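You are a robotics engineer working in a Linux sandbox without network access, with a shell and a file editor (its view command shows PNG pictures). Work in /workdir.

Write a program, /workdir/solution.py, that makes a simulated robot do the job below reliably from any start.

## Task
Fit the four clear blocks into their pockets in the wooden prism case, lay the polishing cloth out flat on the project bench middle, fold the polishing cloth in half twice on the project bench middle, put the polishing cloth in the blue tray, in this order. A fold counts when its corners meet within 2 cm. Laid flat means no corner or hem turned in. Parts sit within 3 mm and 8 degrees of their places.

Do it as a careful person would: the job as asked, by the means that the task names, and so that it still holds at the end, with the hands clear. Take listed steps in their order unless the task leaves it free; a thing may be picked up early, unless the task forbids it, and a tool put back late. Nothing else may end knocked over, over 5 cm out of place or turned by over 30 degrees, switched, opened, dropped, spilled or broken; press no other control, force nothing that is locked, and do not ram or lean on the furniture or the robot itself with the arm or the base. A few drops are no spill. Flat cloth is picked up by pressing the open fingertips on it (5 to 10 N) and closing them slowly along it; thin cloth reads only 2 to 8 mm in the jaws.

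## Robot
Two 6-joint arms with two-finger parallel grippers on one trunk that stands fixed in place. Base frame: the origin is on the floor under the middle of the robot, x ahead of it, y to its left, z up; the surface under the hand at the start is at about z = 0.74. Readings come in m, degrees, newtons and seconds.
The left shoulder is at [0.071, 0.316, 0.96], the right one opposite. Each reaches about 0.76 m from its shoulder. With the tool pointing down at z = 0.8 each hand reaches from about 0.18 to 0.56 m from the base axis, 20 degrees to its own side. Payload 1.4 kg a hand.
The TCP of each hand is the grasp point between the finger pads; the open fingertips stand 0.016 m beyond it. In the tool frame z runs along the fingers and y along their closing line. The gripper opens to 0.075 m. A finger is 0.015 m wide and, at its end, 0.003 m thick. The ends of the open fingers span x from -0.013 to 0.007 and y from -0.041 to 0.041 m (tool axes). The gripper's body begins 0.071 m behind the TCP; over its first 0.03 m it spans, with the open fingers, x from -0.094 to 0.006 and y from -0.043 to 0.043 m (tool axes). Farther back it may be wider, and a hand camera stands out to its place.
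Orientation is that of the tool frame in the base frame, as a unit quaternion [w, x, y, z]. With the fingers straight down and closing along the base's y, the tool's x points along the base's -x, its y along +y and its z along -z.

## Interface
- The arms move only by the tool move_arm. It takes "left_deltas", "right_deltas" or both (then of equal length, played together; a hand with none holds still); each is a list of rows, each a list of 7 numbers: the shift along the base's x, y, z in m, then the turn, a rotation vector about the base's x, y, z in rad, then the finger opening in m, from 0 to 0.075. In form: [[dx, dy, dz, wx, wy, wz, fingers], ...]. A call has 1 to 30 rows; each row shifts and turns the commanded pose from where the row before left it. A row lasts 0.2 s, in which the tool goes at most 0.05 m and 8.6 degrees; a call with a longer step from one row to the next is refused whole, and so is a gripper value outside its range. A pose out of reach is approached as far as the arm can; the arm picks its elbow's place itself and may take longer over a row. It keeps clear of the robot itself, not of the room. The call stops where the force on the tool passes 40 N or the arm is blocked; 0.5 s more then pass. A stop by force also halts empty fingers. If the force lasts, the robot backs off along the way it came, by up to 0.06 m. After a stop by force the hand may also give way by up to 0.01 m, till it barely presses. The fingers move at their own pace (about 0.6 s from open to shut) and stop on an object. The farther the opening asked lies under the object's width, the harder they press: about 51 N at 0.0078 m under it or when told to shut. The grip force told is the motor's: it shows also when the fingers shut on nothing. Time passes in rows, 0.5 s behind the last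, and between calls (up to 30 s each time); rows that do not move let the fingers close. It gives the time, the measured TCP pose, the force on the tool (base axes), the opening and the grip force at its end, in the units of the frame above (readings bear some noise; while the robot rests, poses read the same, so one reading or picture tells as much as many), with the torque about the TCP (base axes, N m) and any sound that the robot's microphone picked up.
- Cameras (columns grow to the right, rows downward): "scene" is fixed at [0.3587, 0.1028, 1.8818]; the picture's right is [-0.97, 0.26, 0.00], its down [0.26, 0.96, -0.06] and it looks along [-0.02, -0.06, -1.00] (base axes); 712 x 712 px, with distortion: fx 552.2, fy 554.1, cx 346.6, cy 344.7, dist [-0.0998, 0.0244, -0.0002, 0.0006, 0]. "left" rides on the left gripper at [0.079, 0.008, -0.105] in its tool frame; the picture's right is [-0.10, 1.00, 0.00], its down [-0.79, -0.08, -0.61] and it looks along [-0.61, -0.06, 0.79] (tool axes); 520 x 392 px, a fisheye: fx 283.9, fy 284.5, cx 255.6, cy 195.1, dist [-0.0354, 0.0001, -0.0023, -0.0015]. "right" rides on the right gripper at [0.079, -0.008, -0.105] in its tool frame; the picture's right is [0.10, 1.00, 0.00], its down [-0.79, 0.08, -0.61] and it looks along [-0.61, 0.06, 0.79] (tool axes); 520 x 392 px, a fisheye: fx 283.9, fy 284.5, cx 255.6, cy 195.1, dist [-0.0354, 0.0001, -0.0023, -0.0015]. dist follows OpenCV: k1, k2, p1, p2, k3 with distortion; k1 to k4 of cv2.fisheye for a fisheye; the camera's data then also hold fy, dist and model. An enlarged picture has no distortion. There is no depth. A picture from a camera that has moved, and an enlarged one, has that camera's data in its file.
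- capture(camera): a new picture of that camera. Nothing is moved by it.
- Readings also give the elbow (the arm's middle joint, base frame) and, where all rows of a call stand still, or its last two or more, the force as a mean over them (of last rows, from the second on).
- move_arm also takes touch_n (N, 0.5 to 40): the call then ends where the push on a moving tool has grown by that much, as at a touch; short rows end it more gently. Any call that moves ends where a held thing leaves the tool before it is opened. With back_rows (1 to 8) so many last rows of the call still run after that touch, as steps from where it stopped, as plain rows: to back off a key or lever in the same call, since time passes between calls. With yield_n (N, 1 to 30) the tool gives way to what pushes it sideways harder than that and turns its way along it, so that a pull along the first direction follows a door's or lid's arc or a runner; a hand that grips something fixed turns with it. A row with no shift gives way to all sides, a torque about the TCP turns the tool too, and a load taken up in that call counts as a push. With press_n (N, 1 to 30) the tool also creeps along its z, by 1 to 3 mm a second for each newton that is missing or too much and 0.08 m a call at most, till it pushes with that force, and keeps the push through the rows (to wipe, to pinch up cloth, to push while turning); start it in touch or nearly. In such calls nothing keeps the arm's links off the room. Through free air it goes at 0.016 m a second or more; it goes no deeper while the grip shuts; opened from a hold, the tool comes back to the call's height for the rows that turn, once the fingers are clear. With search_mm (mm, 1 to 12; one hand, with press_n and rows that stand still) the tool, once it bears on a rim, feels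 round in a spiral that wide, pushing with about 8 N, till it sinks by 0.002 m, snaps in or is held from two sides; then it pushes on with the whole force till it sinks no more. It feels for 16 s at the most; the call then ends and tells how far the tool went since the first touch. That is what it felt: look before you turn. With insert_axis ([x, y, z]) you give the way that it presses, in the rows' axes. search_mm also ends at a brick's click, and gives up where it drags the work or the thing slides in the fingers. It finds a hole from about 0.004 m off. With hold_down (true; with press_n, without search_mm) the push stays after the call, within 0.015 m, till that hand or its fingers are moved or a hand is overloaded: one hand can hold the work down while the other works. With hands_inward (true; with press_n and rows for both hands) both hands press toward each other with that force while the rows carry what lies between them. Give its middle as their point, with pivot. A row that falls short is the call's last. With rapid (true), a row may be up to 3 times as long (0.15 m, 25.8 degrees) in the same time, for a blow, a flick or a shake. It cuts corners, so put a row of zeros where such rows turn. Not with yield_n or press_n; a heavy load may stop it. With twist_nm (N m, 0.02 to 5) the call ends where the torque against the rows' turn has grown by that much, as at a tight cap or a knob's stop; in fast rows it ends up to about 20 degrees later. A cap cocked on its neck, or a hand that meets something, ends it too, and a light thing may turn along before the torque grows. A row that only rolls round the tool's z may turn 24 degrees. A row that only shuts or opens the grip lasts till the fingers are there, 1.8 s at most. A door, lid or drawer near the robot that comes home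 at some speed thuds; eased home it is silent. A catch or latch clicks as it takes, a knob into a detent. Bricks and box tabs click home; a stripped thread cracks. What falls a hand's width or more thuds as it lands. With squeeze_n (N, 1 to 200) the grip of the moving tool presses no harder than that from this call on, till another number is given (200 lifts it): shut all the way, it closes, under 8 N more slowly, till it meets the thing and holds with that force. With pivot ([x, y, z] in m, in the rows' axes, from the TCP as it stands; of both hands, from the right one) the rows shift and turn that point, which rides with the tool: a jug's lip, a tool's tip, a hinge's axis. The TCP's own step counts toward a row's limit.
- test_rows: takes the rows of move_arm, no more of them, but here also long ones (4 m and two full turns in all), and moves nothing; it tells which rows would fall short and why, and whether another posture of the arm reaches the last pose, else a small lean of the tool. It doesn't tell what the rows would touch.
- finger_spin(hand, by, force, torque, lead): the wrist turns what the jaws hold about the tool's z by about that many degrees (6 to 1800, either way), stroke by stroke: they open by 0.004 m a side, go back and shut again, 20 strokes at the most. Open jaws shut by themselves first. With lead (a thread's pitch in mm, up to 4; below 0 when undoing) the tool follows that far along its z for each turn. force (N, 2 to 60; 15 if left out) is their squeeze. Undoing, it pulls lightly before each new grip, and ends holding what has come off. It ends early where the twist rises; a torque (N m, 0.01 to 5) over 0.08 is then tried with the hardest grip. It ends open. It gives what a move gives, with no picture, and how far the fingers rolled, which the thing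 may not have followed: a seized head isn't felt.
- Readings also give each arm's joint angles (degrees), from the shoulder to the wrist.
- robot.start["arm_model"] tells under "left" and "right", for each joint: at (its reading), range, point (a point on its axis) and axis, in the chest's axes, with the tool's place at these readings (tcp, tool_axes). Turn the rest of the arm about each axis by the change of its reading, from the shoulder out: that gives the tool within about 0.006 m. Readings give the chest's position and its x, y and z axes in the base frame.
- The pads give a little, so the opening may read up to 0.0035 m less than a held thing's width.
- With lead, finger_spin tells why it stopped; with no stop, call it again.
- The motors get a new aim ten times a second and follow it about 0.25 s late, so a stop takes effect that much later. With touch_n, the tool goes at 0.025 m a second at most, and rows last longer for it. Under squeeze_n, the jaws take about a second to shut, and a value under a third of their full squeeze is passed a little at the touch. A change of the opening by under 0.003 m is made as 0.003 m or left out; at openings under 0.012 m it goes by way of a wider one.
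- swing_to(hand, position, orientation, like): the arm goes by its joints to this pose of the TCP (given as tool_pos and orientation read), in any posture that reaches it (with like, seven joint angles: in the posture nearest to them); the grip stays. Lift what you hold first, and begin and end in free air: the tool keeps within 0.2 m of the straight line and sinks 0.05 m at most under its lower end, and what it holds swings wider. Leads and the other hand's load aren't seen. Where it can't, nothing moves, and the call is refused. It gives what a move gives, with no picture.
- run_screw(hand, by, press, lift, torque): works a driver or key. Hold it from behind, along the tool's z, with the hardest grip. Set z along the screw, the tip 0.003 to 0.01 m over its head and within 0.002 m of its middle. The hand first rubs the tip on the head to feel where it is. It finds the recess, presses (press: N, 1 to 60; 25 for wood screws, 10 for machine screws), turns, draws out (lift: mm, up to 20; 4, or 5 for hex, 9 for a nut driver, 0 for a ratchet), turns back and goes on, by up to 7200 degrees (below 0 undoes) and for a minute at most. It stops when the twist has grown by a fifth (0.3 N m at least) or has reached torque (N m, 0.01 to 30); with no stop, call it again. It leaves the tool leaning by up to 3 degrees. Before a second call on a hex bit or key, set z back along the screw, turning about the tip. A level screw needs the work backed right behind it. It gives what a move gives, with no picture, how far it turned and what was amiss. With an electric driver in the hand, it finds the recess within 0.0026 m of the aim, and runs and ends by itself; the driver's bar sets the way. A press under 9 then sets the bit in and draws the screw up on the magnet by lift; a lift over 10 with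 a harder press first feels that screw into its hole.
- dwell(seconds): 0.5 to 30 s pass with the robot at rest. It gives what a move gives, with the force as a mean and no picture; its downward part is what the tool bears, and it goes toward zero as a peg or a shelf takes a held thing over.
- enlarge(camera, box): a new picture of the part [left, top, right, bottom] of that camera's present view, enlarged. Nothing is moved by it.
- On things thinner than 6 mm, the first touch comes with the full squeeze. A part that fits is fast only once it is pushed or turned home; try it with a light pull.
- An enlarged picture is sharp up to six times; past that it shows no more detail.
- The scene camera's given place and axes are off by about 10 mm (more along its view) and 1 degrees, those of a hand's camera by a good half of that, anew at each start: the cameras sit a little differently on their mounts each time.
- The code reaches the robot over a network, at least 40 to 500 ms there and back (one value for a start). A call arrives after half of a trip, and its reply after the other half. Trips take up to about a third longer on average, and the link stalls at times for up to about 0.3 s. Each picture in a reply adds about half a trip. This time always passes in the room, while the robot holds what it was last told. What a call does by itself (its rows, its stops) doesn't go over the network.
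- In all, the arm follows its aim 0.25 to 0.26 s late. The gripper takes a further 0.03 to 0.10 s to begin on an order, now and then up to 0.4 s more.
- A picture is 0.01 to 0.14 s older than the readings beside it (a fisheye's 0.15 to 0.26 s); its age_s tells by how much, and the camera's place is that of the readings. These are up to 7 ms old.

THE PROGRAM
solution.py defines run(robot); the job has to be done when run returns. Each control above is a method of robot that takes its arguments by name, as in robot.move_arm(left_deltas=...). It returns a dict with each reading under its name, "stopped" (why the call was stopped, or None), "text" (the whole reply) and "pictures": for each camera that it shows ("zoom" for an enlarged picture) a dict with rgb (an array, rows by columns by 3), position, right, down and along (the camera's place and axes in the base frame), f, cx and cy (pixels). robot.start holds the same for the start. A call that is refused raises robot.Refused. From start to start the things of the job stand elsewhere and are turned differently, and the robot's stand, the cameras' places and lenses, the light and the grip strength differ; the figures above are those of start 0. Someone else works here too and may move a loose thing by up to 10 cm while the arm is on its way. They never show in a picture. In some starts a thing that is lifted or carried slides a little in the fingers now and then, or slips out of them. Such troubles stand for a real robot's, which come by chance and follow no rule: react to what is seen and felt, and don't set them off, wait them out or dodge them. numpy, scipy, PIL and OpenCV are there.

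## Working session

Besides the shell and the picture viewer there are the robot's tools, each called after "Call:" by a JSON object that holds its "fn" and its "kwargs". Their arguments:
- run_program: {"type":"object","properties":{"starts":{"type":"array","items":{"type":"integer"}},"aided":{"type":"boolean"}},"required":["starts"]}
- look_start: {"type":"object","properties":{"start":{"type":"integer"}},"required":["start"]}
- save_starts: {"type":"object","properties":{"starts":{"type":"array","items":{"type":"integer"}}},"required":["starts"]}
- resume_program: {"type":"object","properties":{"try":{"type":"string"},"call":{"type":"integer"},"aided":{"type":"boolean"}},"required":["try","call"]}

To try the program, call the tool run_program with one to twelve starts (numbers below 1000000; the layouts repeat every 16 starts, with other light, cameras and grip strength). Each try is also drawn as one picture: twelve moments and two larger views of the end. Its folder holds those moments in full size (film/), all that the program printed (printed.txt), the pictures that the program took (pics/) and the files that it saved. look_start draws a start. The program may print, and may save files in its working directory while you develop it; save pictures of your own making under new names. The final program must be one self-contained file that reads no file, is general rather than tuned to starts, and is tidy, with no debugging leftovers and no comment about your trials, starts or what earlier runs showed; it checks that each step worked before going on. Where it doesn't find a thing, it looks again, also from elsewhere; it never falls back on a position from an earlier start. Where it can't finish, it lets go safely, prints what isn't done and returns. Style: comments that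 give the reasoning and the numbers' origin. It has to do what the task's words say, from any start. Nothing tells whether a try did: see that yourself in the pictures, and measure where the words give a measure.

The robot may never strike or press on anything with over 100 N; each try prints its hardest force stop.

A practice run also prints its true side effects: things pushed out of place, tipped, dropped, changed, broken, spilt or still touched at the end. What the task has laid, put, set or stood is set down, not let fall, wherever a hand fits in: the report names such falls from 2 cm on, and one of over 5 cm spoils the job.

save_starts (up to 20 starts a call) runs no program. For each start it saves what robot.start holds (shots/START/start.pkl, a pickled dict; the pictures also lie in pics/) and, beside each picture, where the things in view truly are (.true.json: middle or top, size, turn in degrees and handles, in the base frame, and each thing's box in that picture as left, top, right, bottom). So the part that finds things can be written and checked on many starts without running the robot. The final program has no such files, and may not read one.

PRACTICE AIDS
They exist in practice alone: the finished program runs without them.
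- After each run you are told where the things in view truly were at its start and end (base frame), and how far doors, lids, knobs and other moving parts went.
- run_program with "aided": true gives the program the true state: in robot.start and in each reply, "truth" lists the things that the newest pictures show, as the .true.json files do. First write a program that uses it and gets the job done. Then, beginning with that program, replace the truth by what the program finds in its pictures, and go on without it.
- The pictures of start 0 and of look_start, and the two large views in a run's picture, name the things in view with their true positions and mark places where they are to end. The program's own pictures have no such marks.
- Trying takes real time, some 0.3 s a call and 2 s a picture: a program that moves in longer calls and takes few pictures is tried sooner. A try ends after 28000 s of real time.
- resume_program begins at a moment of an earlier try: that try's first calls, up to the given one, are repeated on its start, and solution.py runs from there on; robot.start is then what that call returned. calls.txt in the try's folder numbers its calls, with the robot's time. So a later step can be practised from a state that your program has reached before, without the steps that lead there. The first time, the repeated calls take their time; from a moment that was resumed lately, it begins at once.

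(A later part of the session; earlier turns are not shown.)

```bash
cd /workdir; ls; wc -l src/*.py; cat build.sh
```

```text
__pycache__
build.sh
log.txt
pics
runs
shots
solution.py
src
start0
v
   274 src/a_geom.py
   246 src/b_motion.py
   292 src/c_fit.py
    86 src/d_calib.py
    29 src/dev.py
    42 src/e1.py
    33 src/e2.py
    25 src/e3.py
    28 src/e4.py
    24 src/e5.py
    10 src/e6.py
     5 src/e7.py
    73 src/e_room.py
    99 src/f_blocks.py
   172 src/g_plan.py
   130 src/h_setup.py
   361 src/i_blockjob.py
    28 src/k0.py
    23 src/k1.py
    33 src/load.py
     7 src/m1.py
   113 src/m2.py
    34 src/m3.py
    20 src/m4.py
    27 src/m5.py
    24 src/m6.py
    31 src/m7.py
    15 src/mont.py
    41 src/rp.py
    14 src/t1.py
    26 src/t10.py
    29 src/t11.py
     5 src/t12.py
    19 src/t13.py
     9 src/t14.py
    13 src/t15.py
    24 src/t16.py
    21 src/t17.py
    10 src/t18.py
    12 src/t19.py
    16 src/t2.py
    18 src/t20.py
    14 src/t21.py
    16 src/t22.py
     9 src/t23.py
    11 src/t24.py
    27 src/t3.py
    45 src/t4.py
    14 src/t5.py
    32 src/t6.py
    19 src/t7.py
    15 src/t8.py
    18 src/t9.py
  2761 total
#!/bin/bash
# build.sh eN : library + dev + experiment
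cd /workdir; cat src/[a-z]_*.py src/dev.py src/$1.py > solution.py; python3 -m py_compile solution.py && python3 -m pyflakes solution.py 2>/dev/null | head
```

```bash
cd /workdir; cat src/a_geom.py src/b_motion.py
```

```text
import functools
import itertools
import math
import re
from collections import namedtuple

import cv2
import numpy as np
from scipy import linalg, ndimage
from scipy.optimize import least_squares, linear_sum_assignment
from scipy.spatial.transform import Rotation

# ---------------------------------------------------------------------------
# Geometry. Poses are 4 x 4 matrices; lengths are in m and angles in rad.
# ---------------------------------------------------------------------------

DEG = math.pi / 180
EX, EY, EZ = np.eye(3)
BENCH_Z = 0.74        # the bench's top, from the robot's description
TIP = 0.016           # the fingertips stand this far beyond the TCP
OPEN = 0.075          # the widest opening of a gripper


def vec(*values):
    return np.array(values, float)


def unit(v):
    return v / (np.linalg.norm(v) + 1e-12)


def cross2(a, b):
    return a[..., 0] * b[..., 1] - a[..., 1] * b[..., 0]


def heading(v):
    return np.arctan2(v[1], v[0])


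def along(angle):
    """The level unit vector with this heading."""
    return vec(math.cos(angle), math.sin(angle), 0.0)


def wrap(angle, period=2 * math.pi):
    return (angle + period / 2) % period - period / 2


def turn(rotvec):
    return cv2.Rodrigues(np.asarray(rotvec, float))[0]


def rotvec_of(R):
    return Rotation.from_matrix(R).as_rotvec()


def pose(R=None, p=(0, 0, 0)):
    T = np.eye(4)
    if R is not None:
        T[:3, :3] = R
    T[:3, 3] = p
    return T


def inverse(T):
    return pose(T[:3, :3].T, -T[:3, :3].T @ T[:3, 3])


def apply(T, points):
    return np.asarray(points) @ T[:3, :3].T + T[:3, 3]


def shifted(T, shift):
    return pose(T[:3, :3], T[:3, 3] + shift)


def raised(T, dz):
    return shifted(T, EZ * dz)


def nudged(T, x):
    """T turned by x[3:] about its own origin and shifted by x[:3] (outer axes)."""
    return pose(turn(x[3:6]) @ T[:3, :3], T[:3, 3] + x[:3])


def gap(A, B):
    """The six numbers for which nudged(A, gap) is B."""
    return np.r_[B[:3, 3] - A[:3, 3], rotvec_of(B[:3, :3] @ A[:3, :3].T)]


def level_pose(x, y, z, yaw):
    return pose(turn(EZ * yaw), (x, y, z))


def tool_axes(facing, lean=0.0):
    """Fingers down, the hand's camera looking toward the heading `facing`, the jaws
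    closing across it. `lean` swings the fingertips forward, about the closing line."""
    return turn(EZ * facing) @ turn(EY * (math.pi - lean))


# ---------------------------------------------------------------------------
# The arm. The numbers are robot.start["arm_model"] of the left arm, turned back
# to zero readings, in the base frame; the right arm is its mirror image.
# ---------------------------------------------------------------------------

JOINT_POINTS = np.array([[0.06, 0.3, 0.96], [0.08, 0.3, 0.96], [0.08, 0.3, 1.224],
                         [0.02, 0.3, 1.469], [0.02, 0.3, 1.543], [0.02, 0.3, 1.543]])
JOINT_AXES = np.array([-EZ, EY, EY, EY, -EX, EY])
TOOL_AT_ZERO = pose(np.array([[1.0, 0, 0], [0, 0, -1], [0, 1, 0]]), (0.064, 0.1337, 1.543))
JOINT_LOW = vec(-148, -88, 2, -88, 2, -118) * DEG
JOINT_HIGH = vec(173, 118, 175, 88, 178, 118) * DEG
MIRROR = np.diag([1.0, -1.0, 1.0, 1.0])


def link_frames(q):
    """How far each link of the left arm is carried from its place at zero readings."""
    frames, T = [], np.eye(4)
    for angle, point, axis in zip(q, JOINT_POINTS, JOINT_AXES):
        R = turn(axis * angle)
        T = T @ pose(R, point - R @ point)
        frames.append(T)
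    return frames


def forward(side, q):
    T = link_frames(q)[-1] @ TOOL_AT_ZERO
    return T if side == "left" else MIRROR @ T @ MIRROR


def joints_for(side, T):
    """The elbow-up joint angles for a tool pose, limits aside; too far off, the arm is straight."""
    if side == "right":
        T = MIRROR @ T @ MIRROR
    wrist = apply(T, apply(inverse(TOOL_AT_ZERO), JOINT_POINTS[5])) - JOINT_POINTS[0]
    azimuth = heading(wrist)
    R = turn(-EZ * azimuth) @ T[:3, :3]
    q5 = math.acos(np.clip(-R[1, 2], -1, 1))
    pitch = math.atan2(R[0, 2], R[2, 2]) % (2 * math.pi)
    upper, fore, crank, last = 0.264, math.hypot(0.06, 0.245), math.atan2(0.06, 0.245), 0.074
    r = math.hypot(wrist[0], wrist[1]) - 0.02 - last * math.sin(pitch)
    z = wrist[2] - last * math.cos(pitch)
    cosine = np.clip((r * r + z * z - upper ** 2 - fore ** 2) / (2 * upper * fore), -1, 1)
    bend = math.acos(cosine)
    q2 = math.atan2(r, z) - math.atan2(fore * math.sin(bend), upper + fore * cosine)
    rest = turn(EX * q5) @ turn(-EY * pitch) @ R @ TOOL_AT_ZERO[:3, :3].T
    return vec(-azimuth, q2, bend + crank, pitch - q2 - bend - crank, q5,
               math.atan2(rest[0, 2], rest[0, 0]))


def spare(q):
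    """By how much the tightest joint stays inside its range (< 0: out of reach).
    The elbow counts from 25 degrees, as the arm is stretched straight at 14."""
    return min((q - JOINT_LOW).min(), (JOINT_HIGH - q).min(), q[2] - 25 * DEG)


def box_points(low, high, counts):
    grid = np.meshgrid(*[np.linspace(a, b, n) for a, b, n in zip(low, high, counts)])
    return np.stack(grid, -1).reshape(-1, 3)


# A finger's corners (tool axes, y from its inner face): a wedge, measured in the hand's pictures.
FINGER = np.array([[0.006, 0, TIP], [0.006, 0.003, TIP], [-0.001, 0, TIP], [-0.001, 0.003, TIP],
                   [0.006, 0, -0.06], [0.006, 0.028, -0.06], [-0.055, 0, -0.06], [-0.055, 0.02, -0.06]])
# The hand behind its fingers (tool axes): the jaws' rail and body, the wrist, and the camera.
HAND_BODY = np.r_[box_points((-0.05, -0.055, -0.075), (0.008, 0.055, -0.06), (3, 5, 2)),
                  box_points((-0.094, -0.043, -0.21), (0.006, 0.043, -0.071), (4, 3, 4)),
                  box_points((0.06, -0.028, -0.13), (0.1, 0.028, -0.092), (2, 3, 2))]


def fingers_at(opening):
    return [(FINGER + EY * opening / 2) * vec(1, side, 1) for side in (1, -1)]


def finger_points(opening):
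    """Points along the fingers' edges, closest together toward the tips."""
    shares = vec(0, 0.06, 0.13, 0.22, 0.33, 0.48, 0.7, 1)[:, None, None]
    return np.concatenate([(finger[:4] + (finger[4:] - finger[:4]) * shares).reshape(-1, 3)
                           for finger in fingers_at(opening)])


HAND_OUTLINE = np.r_[HAND_BODY, finger_points(0.04)[::3]]


def distance_to_line(points, a, b):
    """From each point to the straight piece a-b."""
    share = np.clip((points - a) @ (b - a) / ((b - a) @ (b - a) + 1e-12), 0, 1)
    return np.linalg.norm(points - a - share[..., None] * (b - a), axis=-1)


def clear_of_itself(q):
    """Whether the hand stays off the upper arm, the shoulder, the camera mast and the plate that
    carries the shoulders, by the margins at which test_rows begins to object."""
    frames = link_frames(q)
    points = apply(frames[-1] @ TOOL_AT_ZERO, HAND_OUTLINE)
    x, y, z = points.T
    upper_arm = apply(frames[0], JOINT_POINTS[1]), apply(frames[1], JOINT_POINTS[2])
    return (distance_to_line(points, *upper_arm).min() > 0.058
            and distance_to_line(points, JOINT_POINTS[0] - 0.08 * EZ, JOINT_POINTS[0]).min() > 0.078
            and np.hypot(x, y).min() > 0.09
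            and not np.any((x < 0.18) & (np.abs(y) < 0.45) & (z > 0.78) & (z < 0.846)))


# ---------------------------------------------------------------------------
# Pictures
# ---------------------------------------------------------------------------

class View:
    """A picture with its lens. `given` is the camera pose that came with it (x right,
    y down, z along); `T` is the best knowledge of where the camera truly was."""

    def __init__(self, picture):
        self.rgb = picture["rgb"]
        self.size = vec(self.rgb.shape[1], self.rgb.shape[0])
        self.f = vec(picture["f"], picture.get("fy", picture["f"]))
        self.centre = vec(picture["cx"], picture["cy"])
        self.model = picture.get("model")
        self.dist = np.array(picture.get("dist", np.zeros(5)), float)
        u, _, vt = np.linalg.svd(np.array([picture["right"], picture["down"], picture["along"]]).T)
        self.given = pose(u @ vt, picture["position"])
        self.T = self.given
        self.blind = None     # a mask of the pixels that the hand itself covers

    def pixels_of(self, local):
        """Pixels of points in the camera's own frame."""
        k, xy, z = self.dist, local[..., :2], local[..., 2:]
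        if self.model == "fisheye":
            r = np.linalg.norm(xy, axis=-1, keepdims=True) + 1e-12
            a = np.arctan2(r, z)
            a2 = np.minimum(a * a, 2.0)
            xy = xy / r * a * (1 + a2 * (k[0] + a2 * (k[1] + a2 * (k[2] + a2 * k[3]))))
        else:
            xy = xy / np.maximum(z, 1e-4)
            if self.model:
                x, y = xy[..., 0], xy[..., 1]
                r2 = np.minimum(x * x + y * y, 2.0)
                gain = 1 + r2 * (k[0] + r2 * (k[1] + r2 * k[4]))
                xy = np.stack([x * gain + 2 * k[2] * x * y + k[3] * (r2 + 2 * x * x),
                               y * gain + 2 * k[3] * x * y + k[2] * (r2 + 2 * y * y)], -1)
        return xy * self.f + self.centre

    def project(self, points):
        return self.pixels_of(apply(inverse(self.T), points))

    def rays(self, pixels):
        """Unit directions (base axes) in which these pixels look."""
        pixels = np.asarray(pixels, float)
        xy = ((pixels - self.centre) / self.f).reshape(-1, 1, 2)
        if self.model == "fisheye":
            xy = cv2.fisheye.undistortPoints(xy, np.eye(3), self.dist)
        elif self.model:
            xy = cv2.undistortPoints(xy, np.eye(3), self.dist)
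        d = np.c_[xy.reshape(-1, 2), np.ones(len(xy))] @ self.T[:3, :3].T
        return (d / np.linalg.norm(d, axis=1, keepdims=True)).reshape(pixels.shape[:-1] + (3,))

    def on_level(self, pixels, z):
        """Where these pixels' rays meet the level plane at height z."""
        d = self.rays(pixels)
        return self.T[:3, 3] + d * ((z - self.T[2, 3]) / np.minimum(d[..., 2:], -1e-3))

    def shows(self, pixels, margin=2):
        return np.all((pixels >= margin) & (pixels <= self.size - 1 - margin), axis=-1)

    def hidden(self, pixels):
        if self.blind is None:
            return np.zeros(pixels.shape[:-1], bool)
        cells = np.clip(np.round(pixels), 0, self.size - 1).astype(int)
        return self.blind[cells[..., 1], cells[..., 0]] > 0


def sample(image, pixels):
    """Bilinear values of an image at an array of pixel places."""
    flat = np.ascontiguousarray(pixels, np.float32).reshape(-1, pixels.shape[-2], 2)
    values = cv2.remap(image, flat, None, cv2.INTER_LINEAR, borderMode=cv2.BORDER_REPLICATE)
    return values.reshape(pixels.shape[:-1] + image.shape[2:])


# ---------------------------------------------------------------------------
# Moving the arms
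# ---------------------------------------------------------------------------

class Trouble(Exception):
    """A step that cannot be finished."""


# Where the camera sits on the left tool, from the robot's description.
CAMERA_AXES = np.array([[-0.0975, 0.9952, 0.0], [-0.7869, -0.0771, -0.6122], [-0.6093, -0.0597, 0.7907]])
CAMERA_MOUNT = pose(Rotation.from_matrix(CAMERA_AXES.T).as_matrix(), (0.0793, 0.0077, -0.1046))
# Measured on this kind of arm, joint by joint: friction leaves the motor this far short of its
# command, and the gears' play leaves the link this far short of the motor.
STICKING = vec(0.22, 0.8, 0.48, 0.35, 0.34, 0.35) * DEG
GEAR_PLAY = vec(0.145, 0.055, 0.0, 0.0, 0.07, 0.03) * DEG
LAG = STICKING + GEAR_PLAY


class Hand:
    """One arm. `at` is where its tool truly is, `aim` where it was last sent. Each joint's command
    runs ahead of the aim by `lead`, in the way that the joint moves, to make up for its lag."""

    def __init__(self, side, reply):
        self.side = side
        self.sign = 1 if side == "left" else -1
        self.shoulder = JOINT_POINTS[0] * vec(1, self.sign, 1)
        self.mount = CAMERA_MOUNT if side == "left" else MIRROR @ CAMERA_MOUNT @ np.diag([-1.0, 1, 1, 1])
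        self.drawn_mount = self.mount
        self.lens = View(reply["pictures"][side])
        self.base = np.eye(4)       # how the arm as a whole is out of place, and each joint's zero
        self.offsets = np.zeros(6)
        self.gear_side = np.zeros(6)
        self.lead = np.zeros(6)
        self.motors = None
        self.grip = OPEN
        self.read(reply)
        self.command = self.aim = self.reading

    def read(self, reply):
        w, x, y, z = reply[self.side + "_orientation"]
        self.reading = pose(Rotation.from_quat([x, y, z, w]).as_matrix(), reply[self.side + "_tool_pos"])
        self.opening = reply[self.side + "_opening"]
        self.force = np.array(reply.get(self.side + "_mean force", reply[self.side + "_force"]), float)
        motors = joints_for(self.side, self.reading)
        if self.motors is not None:
            self.gear_side = np.clip(self.gear_side + (motors - self.motors) / (0.13 * DEG), -1, 1)
        self.motors = motors

    @property
    def links(self):
        """The joint angles, but for the offsets that calibration finds."""
        return self.motors - GEAR_PLAY * self.gear_side

    @property
    def at(self):
        return self.pose_at(self.links)

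    def pose_at(self, q):
        return self.base @ forward(self.side, q + self.offsets)

    def joints(self, T):
        return joints_for(self.side, inverse(self.base) @ T) - self.offsets

    def own_view(self, picture):
        """A picture just taken by this hand's camera, with the fingers and their rail masked."""
        view = View(picture)
        view.T, view.links = self.at @ self.mount, self.links
        view.blind = np.zeros(view.rgb.shape[:2], np.uint8)
        rail = np.array([[x, y, -0.056] for x in (0.006, -0.03) for y in np.linspace(-0.065, 0.065, 7)])
        for part in fingers_at(self.opening) + [np.r_[rail, rail - 0.05 * EZ]]:
            padded = (part[:, None] + 0.0012 * np.r_[np.eye(3), -np.eye(3)]).reshape(-1, 3)
            pixels = np.clip(view.project(apply(self.at, padded)), -2e4, 2e4)
            cv2.fillConvexPoly(view.blind, cv2.convexHull(np.round(pixels).astype(np.int32)), 1)
        view.blind[ndimage.binary_dilation(view.rgb.max(2) == 0, iterations=3)] = 1      # the lens's black corners
        return view

    def reaches(self, *poses, margin=2 * DEG):
        return all(spare(q) >= margin and clear_of_itself(q) for q in map(self.joints, poses))

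    def next_command(self, T):
        """Takes T as the new aim. A joint's lead changes sides within about 0.15 degrees of travel."""
        q = self.joints(T)
        travel = q - self.joints(self.aim)
        limit = np.maximum(LAG, np.abs(self.lead) - np.abs(travel) / 4)
        self.lead = np.clip(self.lead + travel * LAG / (0.075 * DEG), -limit, limit)
        self.aim = T
        return forward(self.side, np.clip(q + self.lead, JOINT_LOW, JOINT_HIGH))

    def trim_lead(self):
        """Sets the leads so that the joints that are still off their aim move onto it."""
        error = self.joints(self.aim) - self.links
        way = np.sign(error)
        wanted = way * np.maximum(0.85 * LAG, way * (self.lead + 0.85 * error))
        self.lead = np.where(np.abs(error) > vec(0.025, 0.03, 0.04, 0.07, 0.07, 0.12) * DEG, wanted, self.lead)


def between(A, B, share):
    return nudged(A, gap(A, B) * share)


def rows_needed(A, B, speed):
    """Rows last 0.2 s and may hold 0.05 m and 8.6 degrees; some of that is left for the lead."""
    step = gap(A, B)
    return max(1, math.ceil(max(np.linalg.norm(step[:3]) / min(0.2 * speed, 0.04),
                                np.linalg.norm(step[3:]) / (7 * DEG)) - 1e-6))


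def line(A, B, speed=0.2, rows=None):
    rows = rows or rows_needed(A, B, speed)
    return [between(A, B, (i + 1) / rows) for i in range(rows)]


def sweep(hand, A, B, speed=0.2):
    """A way from A to B that turns the wrist as the joints allow. The TCP swings round the shoulder;
    where that leaves the reach it follows the joints' own arc, but never goes lower."""
    qa, qb = hand.joints(A), hand.joints(B)
    shoulder = hand.shoulder * vec(1, 1, 0)
    a, b = (vec(np.linalg.norm(p[:2]), heading(p), p[2]) for p in (A[:3, 3] - shoulder, B[:3, 3] - shoulder))
    rows = rows_needed(A, B, speed)
    while True:
        shares = np.arange(1, rows + 1)[:, None] / rows
        arc = [hand.pose_at(q) for q in qa + (qb - qa) * shares]
        way = [pose(T[:3, :3], shoulder + along(azimuth) * radius + EZ * z)
               for T, (radius, azimuth, z) in zip(arc, a + (b - a) * shares)]
        if min(spare(hand.joints(T)) for T in way) < min(DEG, spare(qa), spare(qb)) - 1e-6:
            way = [raised(T, max(0, S[2, 3] - T[2, 3])) for T, S in zip(arc, way)]
        if all(rows_needed(P, Q, speed) == 1 for P, Q in zip([A] + way, way)) or rows > 150:
            return way
        rows += 1 + rows // 8


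def eased(start, way):
    """The way with its last row drawn out over three, so that the arm does not swing past."""
    before = way[-2] if len(way) > 1 else start
    return way[:-1] + [between(before, way[-1], share) for share in (0.62, 0.9, 1.0)]


class Rig:
    """The robot, moved and seen in true base coordinates as far as they are known."""

    def __init__(self, robot):
        self.robot = robot
        self.left, self.right = Hand("left", robot.start), Hand("right", robot.start)
        self.hands = (self.left, self.right)
        self.scene = View(robot.start["pictures"]["scene"])

    def note(self, reply):
        for hand in self.hands:
            hand.read(reply)
        return reply

    def play(self, ways, grips=None, **options):
        """Moves hands through lists of true poses, one a row. `grips` gives a hand one opening,
        or one for each row. Returns why the move was stopped, or None."""
        count = max(len(way) for way in ways.values())
        grips = {hand: np.clip(np.broadcast_to((grips or {}).get(hand, hand.grip), count), 0, OPEN) for hand in ways}
        done = 0
        while done < count:
            deltas, passed = {hand.side + "_deltas": [] for hand in ways}, {hand: [] for hand in ways}
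            for i in range(done, done + math.ceil((count - done) / math.ceil((count - done) / 30))):
                for hand, way in ways.items():
                    step = gap(hand.command, hand.next_command(way[min(i, len(way) - 1)]))
                    step /= max(1, np.linalg.norm(step[:3]) / 0.0495, np.linalg.norm(step[3:]) / (8.5 * DEG))
                    hand.command, hand.grip = nudged(hand.command, step), float(grips[hand][i])
                    deltas[hand.side + "_deltas"].append([float(v) for v in step] + [hand.grip])
                    passed[hand].append((hand.command, hand.aim, hand.lead, hand.grip))
                done = i + 1
            reply = self.note(self.robot.move_arm(**deltas, **options))
            short = re.search(r"(left|right) hand out of reach.*?row (\d+)", reply["text"])
            if reply["stopped"] or short:
                for hand in ways:
                    if short:       # the row that fell short was the call's last
                        hand.command, hand.aim, hand.lead, hand.grip = passed[hand][int(short[2]) - 1]
                    if not short or short[1] == hand.side:
                        hand.command, hand.aim, hand.lead = hand.reading, hand.at, np.zeros(6)
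                return reply["stopped"] or "out of reach"
        return None

    def move(self, hand, *poses, speed=0.2, grip=None, **options):
        """Straight moves through the poses."""
        way = []
        for T in poses:
            way += line(way[-1] if way else hand.aim, T, speed)
        return self.play({hand: eased(hand.aim, way)}, None if grip is None else {hand: grip}, **options)

    def home_in(self, hand, *poses, speed=0.06):
        """Moves through poses that lie along one way. While the joints keep their directions they keep
        their errors too, so what is missed at each pose is allowed for at the next. Gives that miss."""
        miss = np.zeros(3)
        for T in poses:
            if self.move(hand, shifted(T, -miss), speed=speed):
                break
            miss = np.clip(gap(hand.aim, hand.at)[:3], -0.004, 0.004)
        return miss

    def settle(self, *hands, within=0.001, tries=3):
        """Works off what friction has left of the last move."""
        for _ in range(tries):
            errors = {hand: gap(hand.at, hand.aim) for hand in hands}
            off = [hand for hand, e in errors.items()
                   if np.linalg.norm(e[:3]) > within or np.linalg.norm(e[3:]) > within * 12]
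            if not off:
                return
            for hand in off:
                hand.trim_lead()
            self.play({hand: [hand.aim] * 2 for hand in off})

    def set_grip(self, hand, opening, rows=1, **options):
        return self.play({hand: [hand.aim] * rows}, {hand: np.linspace(hand.grip, opening, rows + 1)[1:]}, **options)

    def allows(self, hand, way):
        """Asks the robot whether the hand can go through this way from where it is."""
        stride = max(3, math.ceil(len(way) / 28))
        marks = [hand.command] + [forward(hand.side, hand.joints(T)) for T in way[::-1][::stride][::-1]]
        rows = [[float(v) for v in gap(A, B)] + [hand.grip] for A, B in zip(marks, marks[1:])]
        try:
            return "fall short" not in self.robot.test_rows(**{hand.side + "_deltas": rows})["text"]
        except self.robot.Refused:
            return False

    def reset_command(self, hand):
        """Pressing leaves the command somewhere unknown; swing_to, in free air, sets it outright."""
        x, y, z, w = Rotation.from_matrix(hand.reading[:3, :3]).as_quat()
        hand.command, hand.aim, hand.lead = hand.reading, hand.at, np.zeros(6)
        self.note(self.robot.swing_to(hand=hand.side, position=hand.command[:3, 3].tolist(),
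                                      orientation=[float(v) for v in (w, x, y, z)]))

    def look(self, hand=None, points=None):
        """A new picture by a hand's camera, or by the scene camera; enlarged round any points given."""
        camera, lens = (hand.side, hand.lens) if hand else ("scene", self.scene)
        if points is None:
            picture = self.robot.capture(camera=camera)["pictures"][camera]
        else:
            pixels = lens.pixels_of(apply(inverse(hand.at @ hand.mount if hand else lens.T), points))
            low, high = pixels.min(0), pixels.max(0)
            half = np.clip((high - low).max() / 2, lens.size[0] / 14, lens.size[1] / 2 - 1)
            middle = np.clip((low + high) / 2, half, lens.size - 1 - half)
            box = [int(round(v)) for v in np.r_[middle - half, middle + half]]
            picture = self.robot.enlarge(camera=camera, box=box)["pictures"]["zoom"]
        if hand:
            return hand.own_view(picture)
        view = View(picture)
        view.T = self.scene.T
        return view
```

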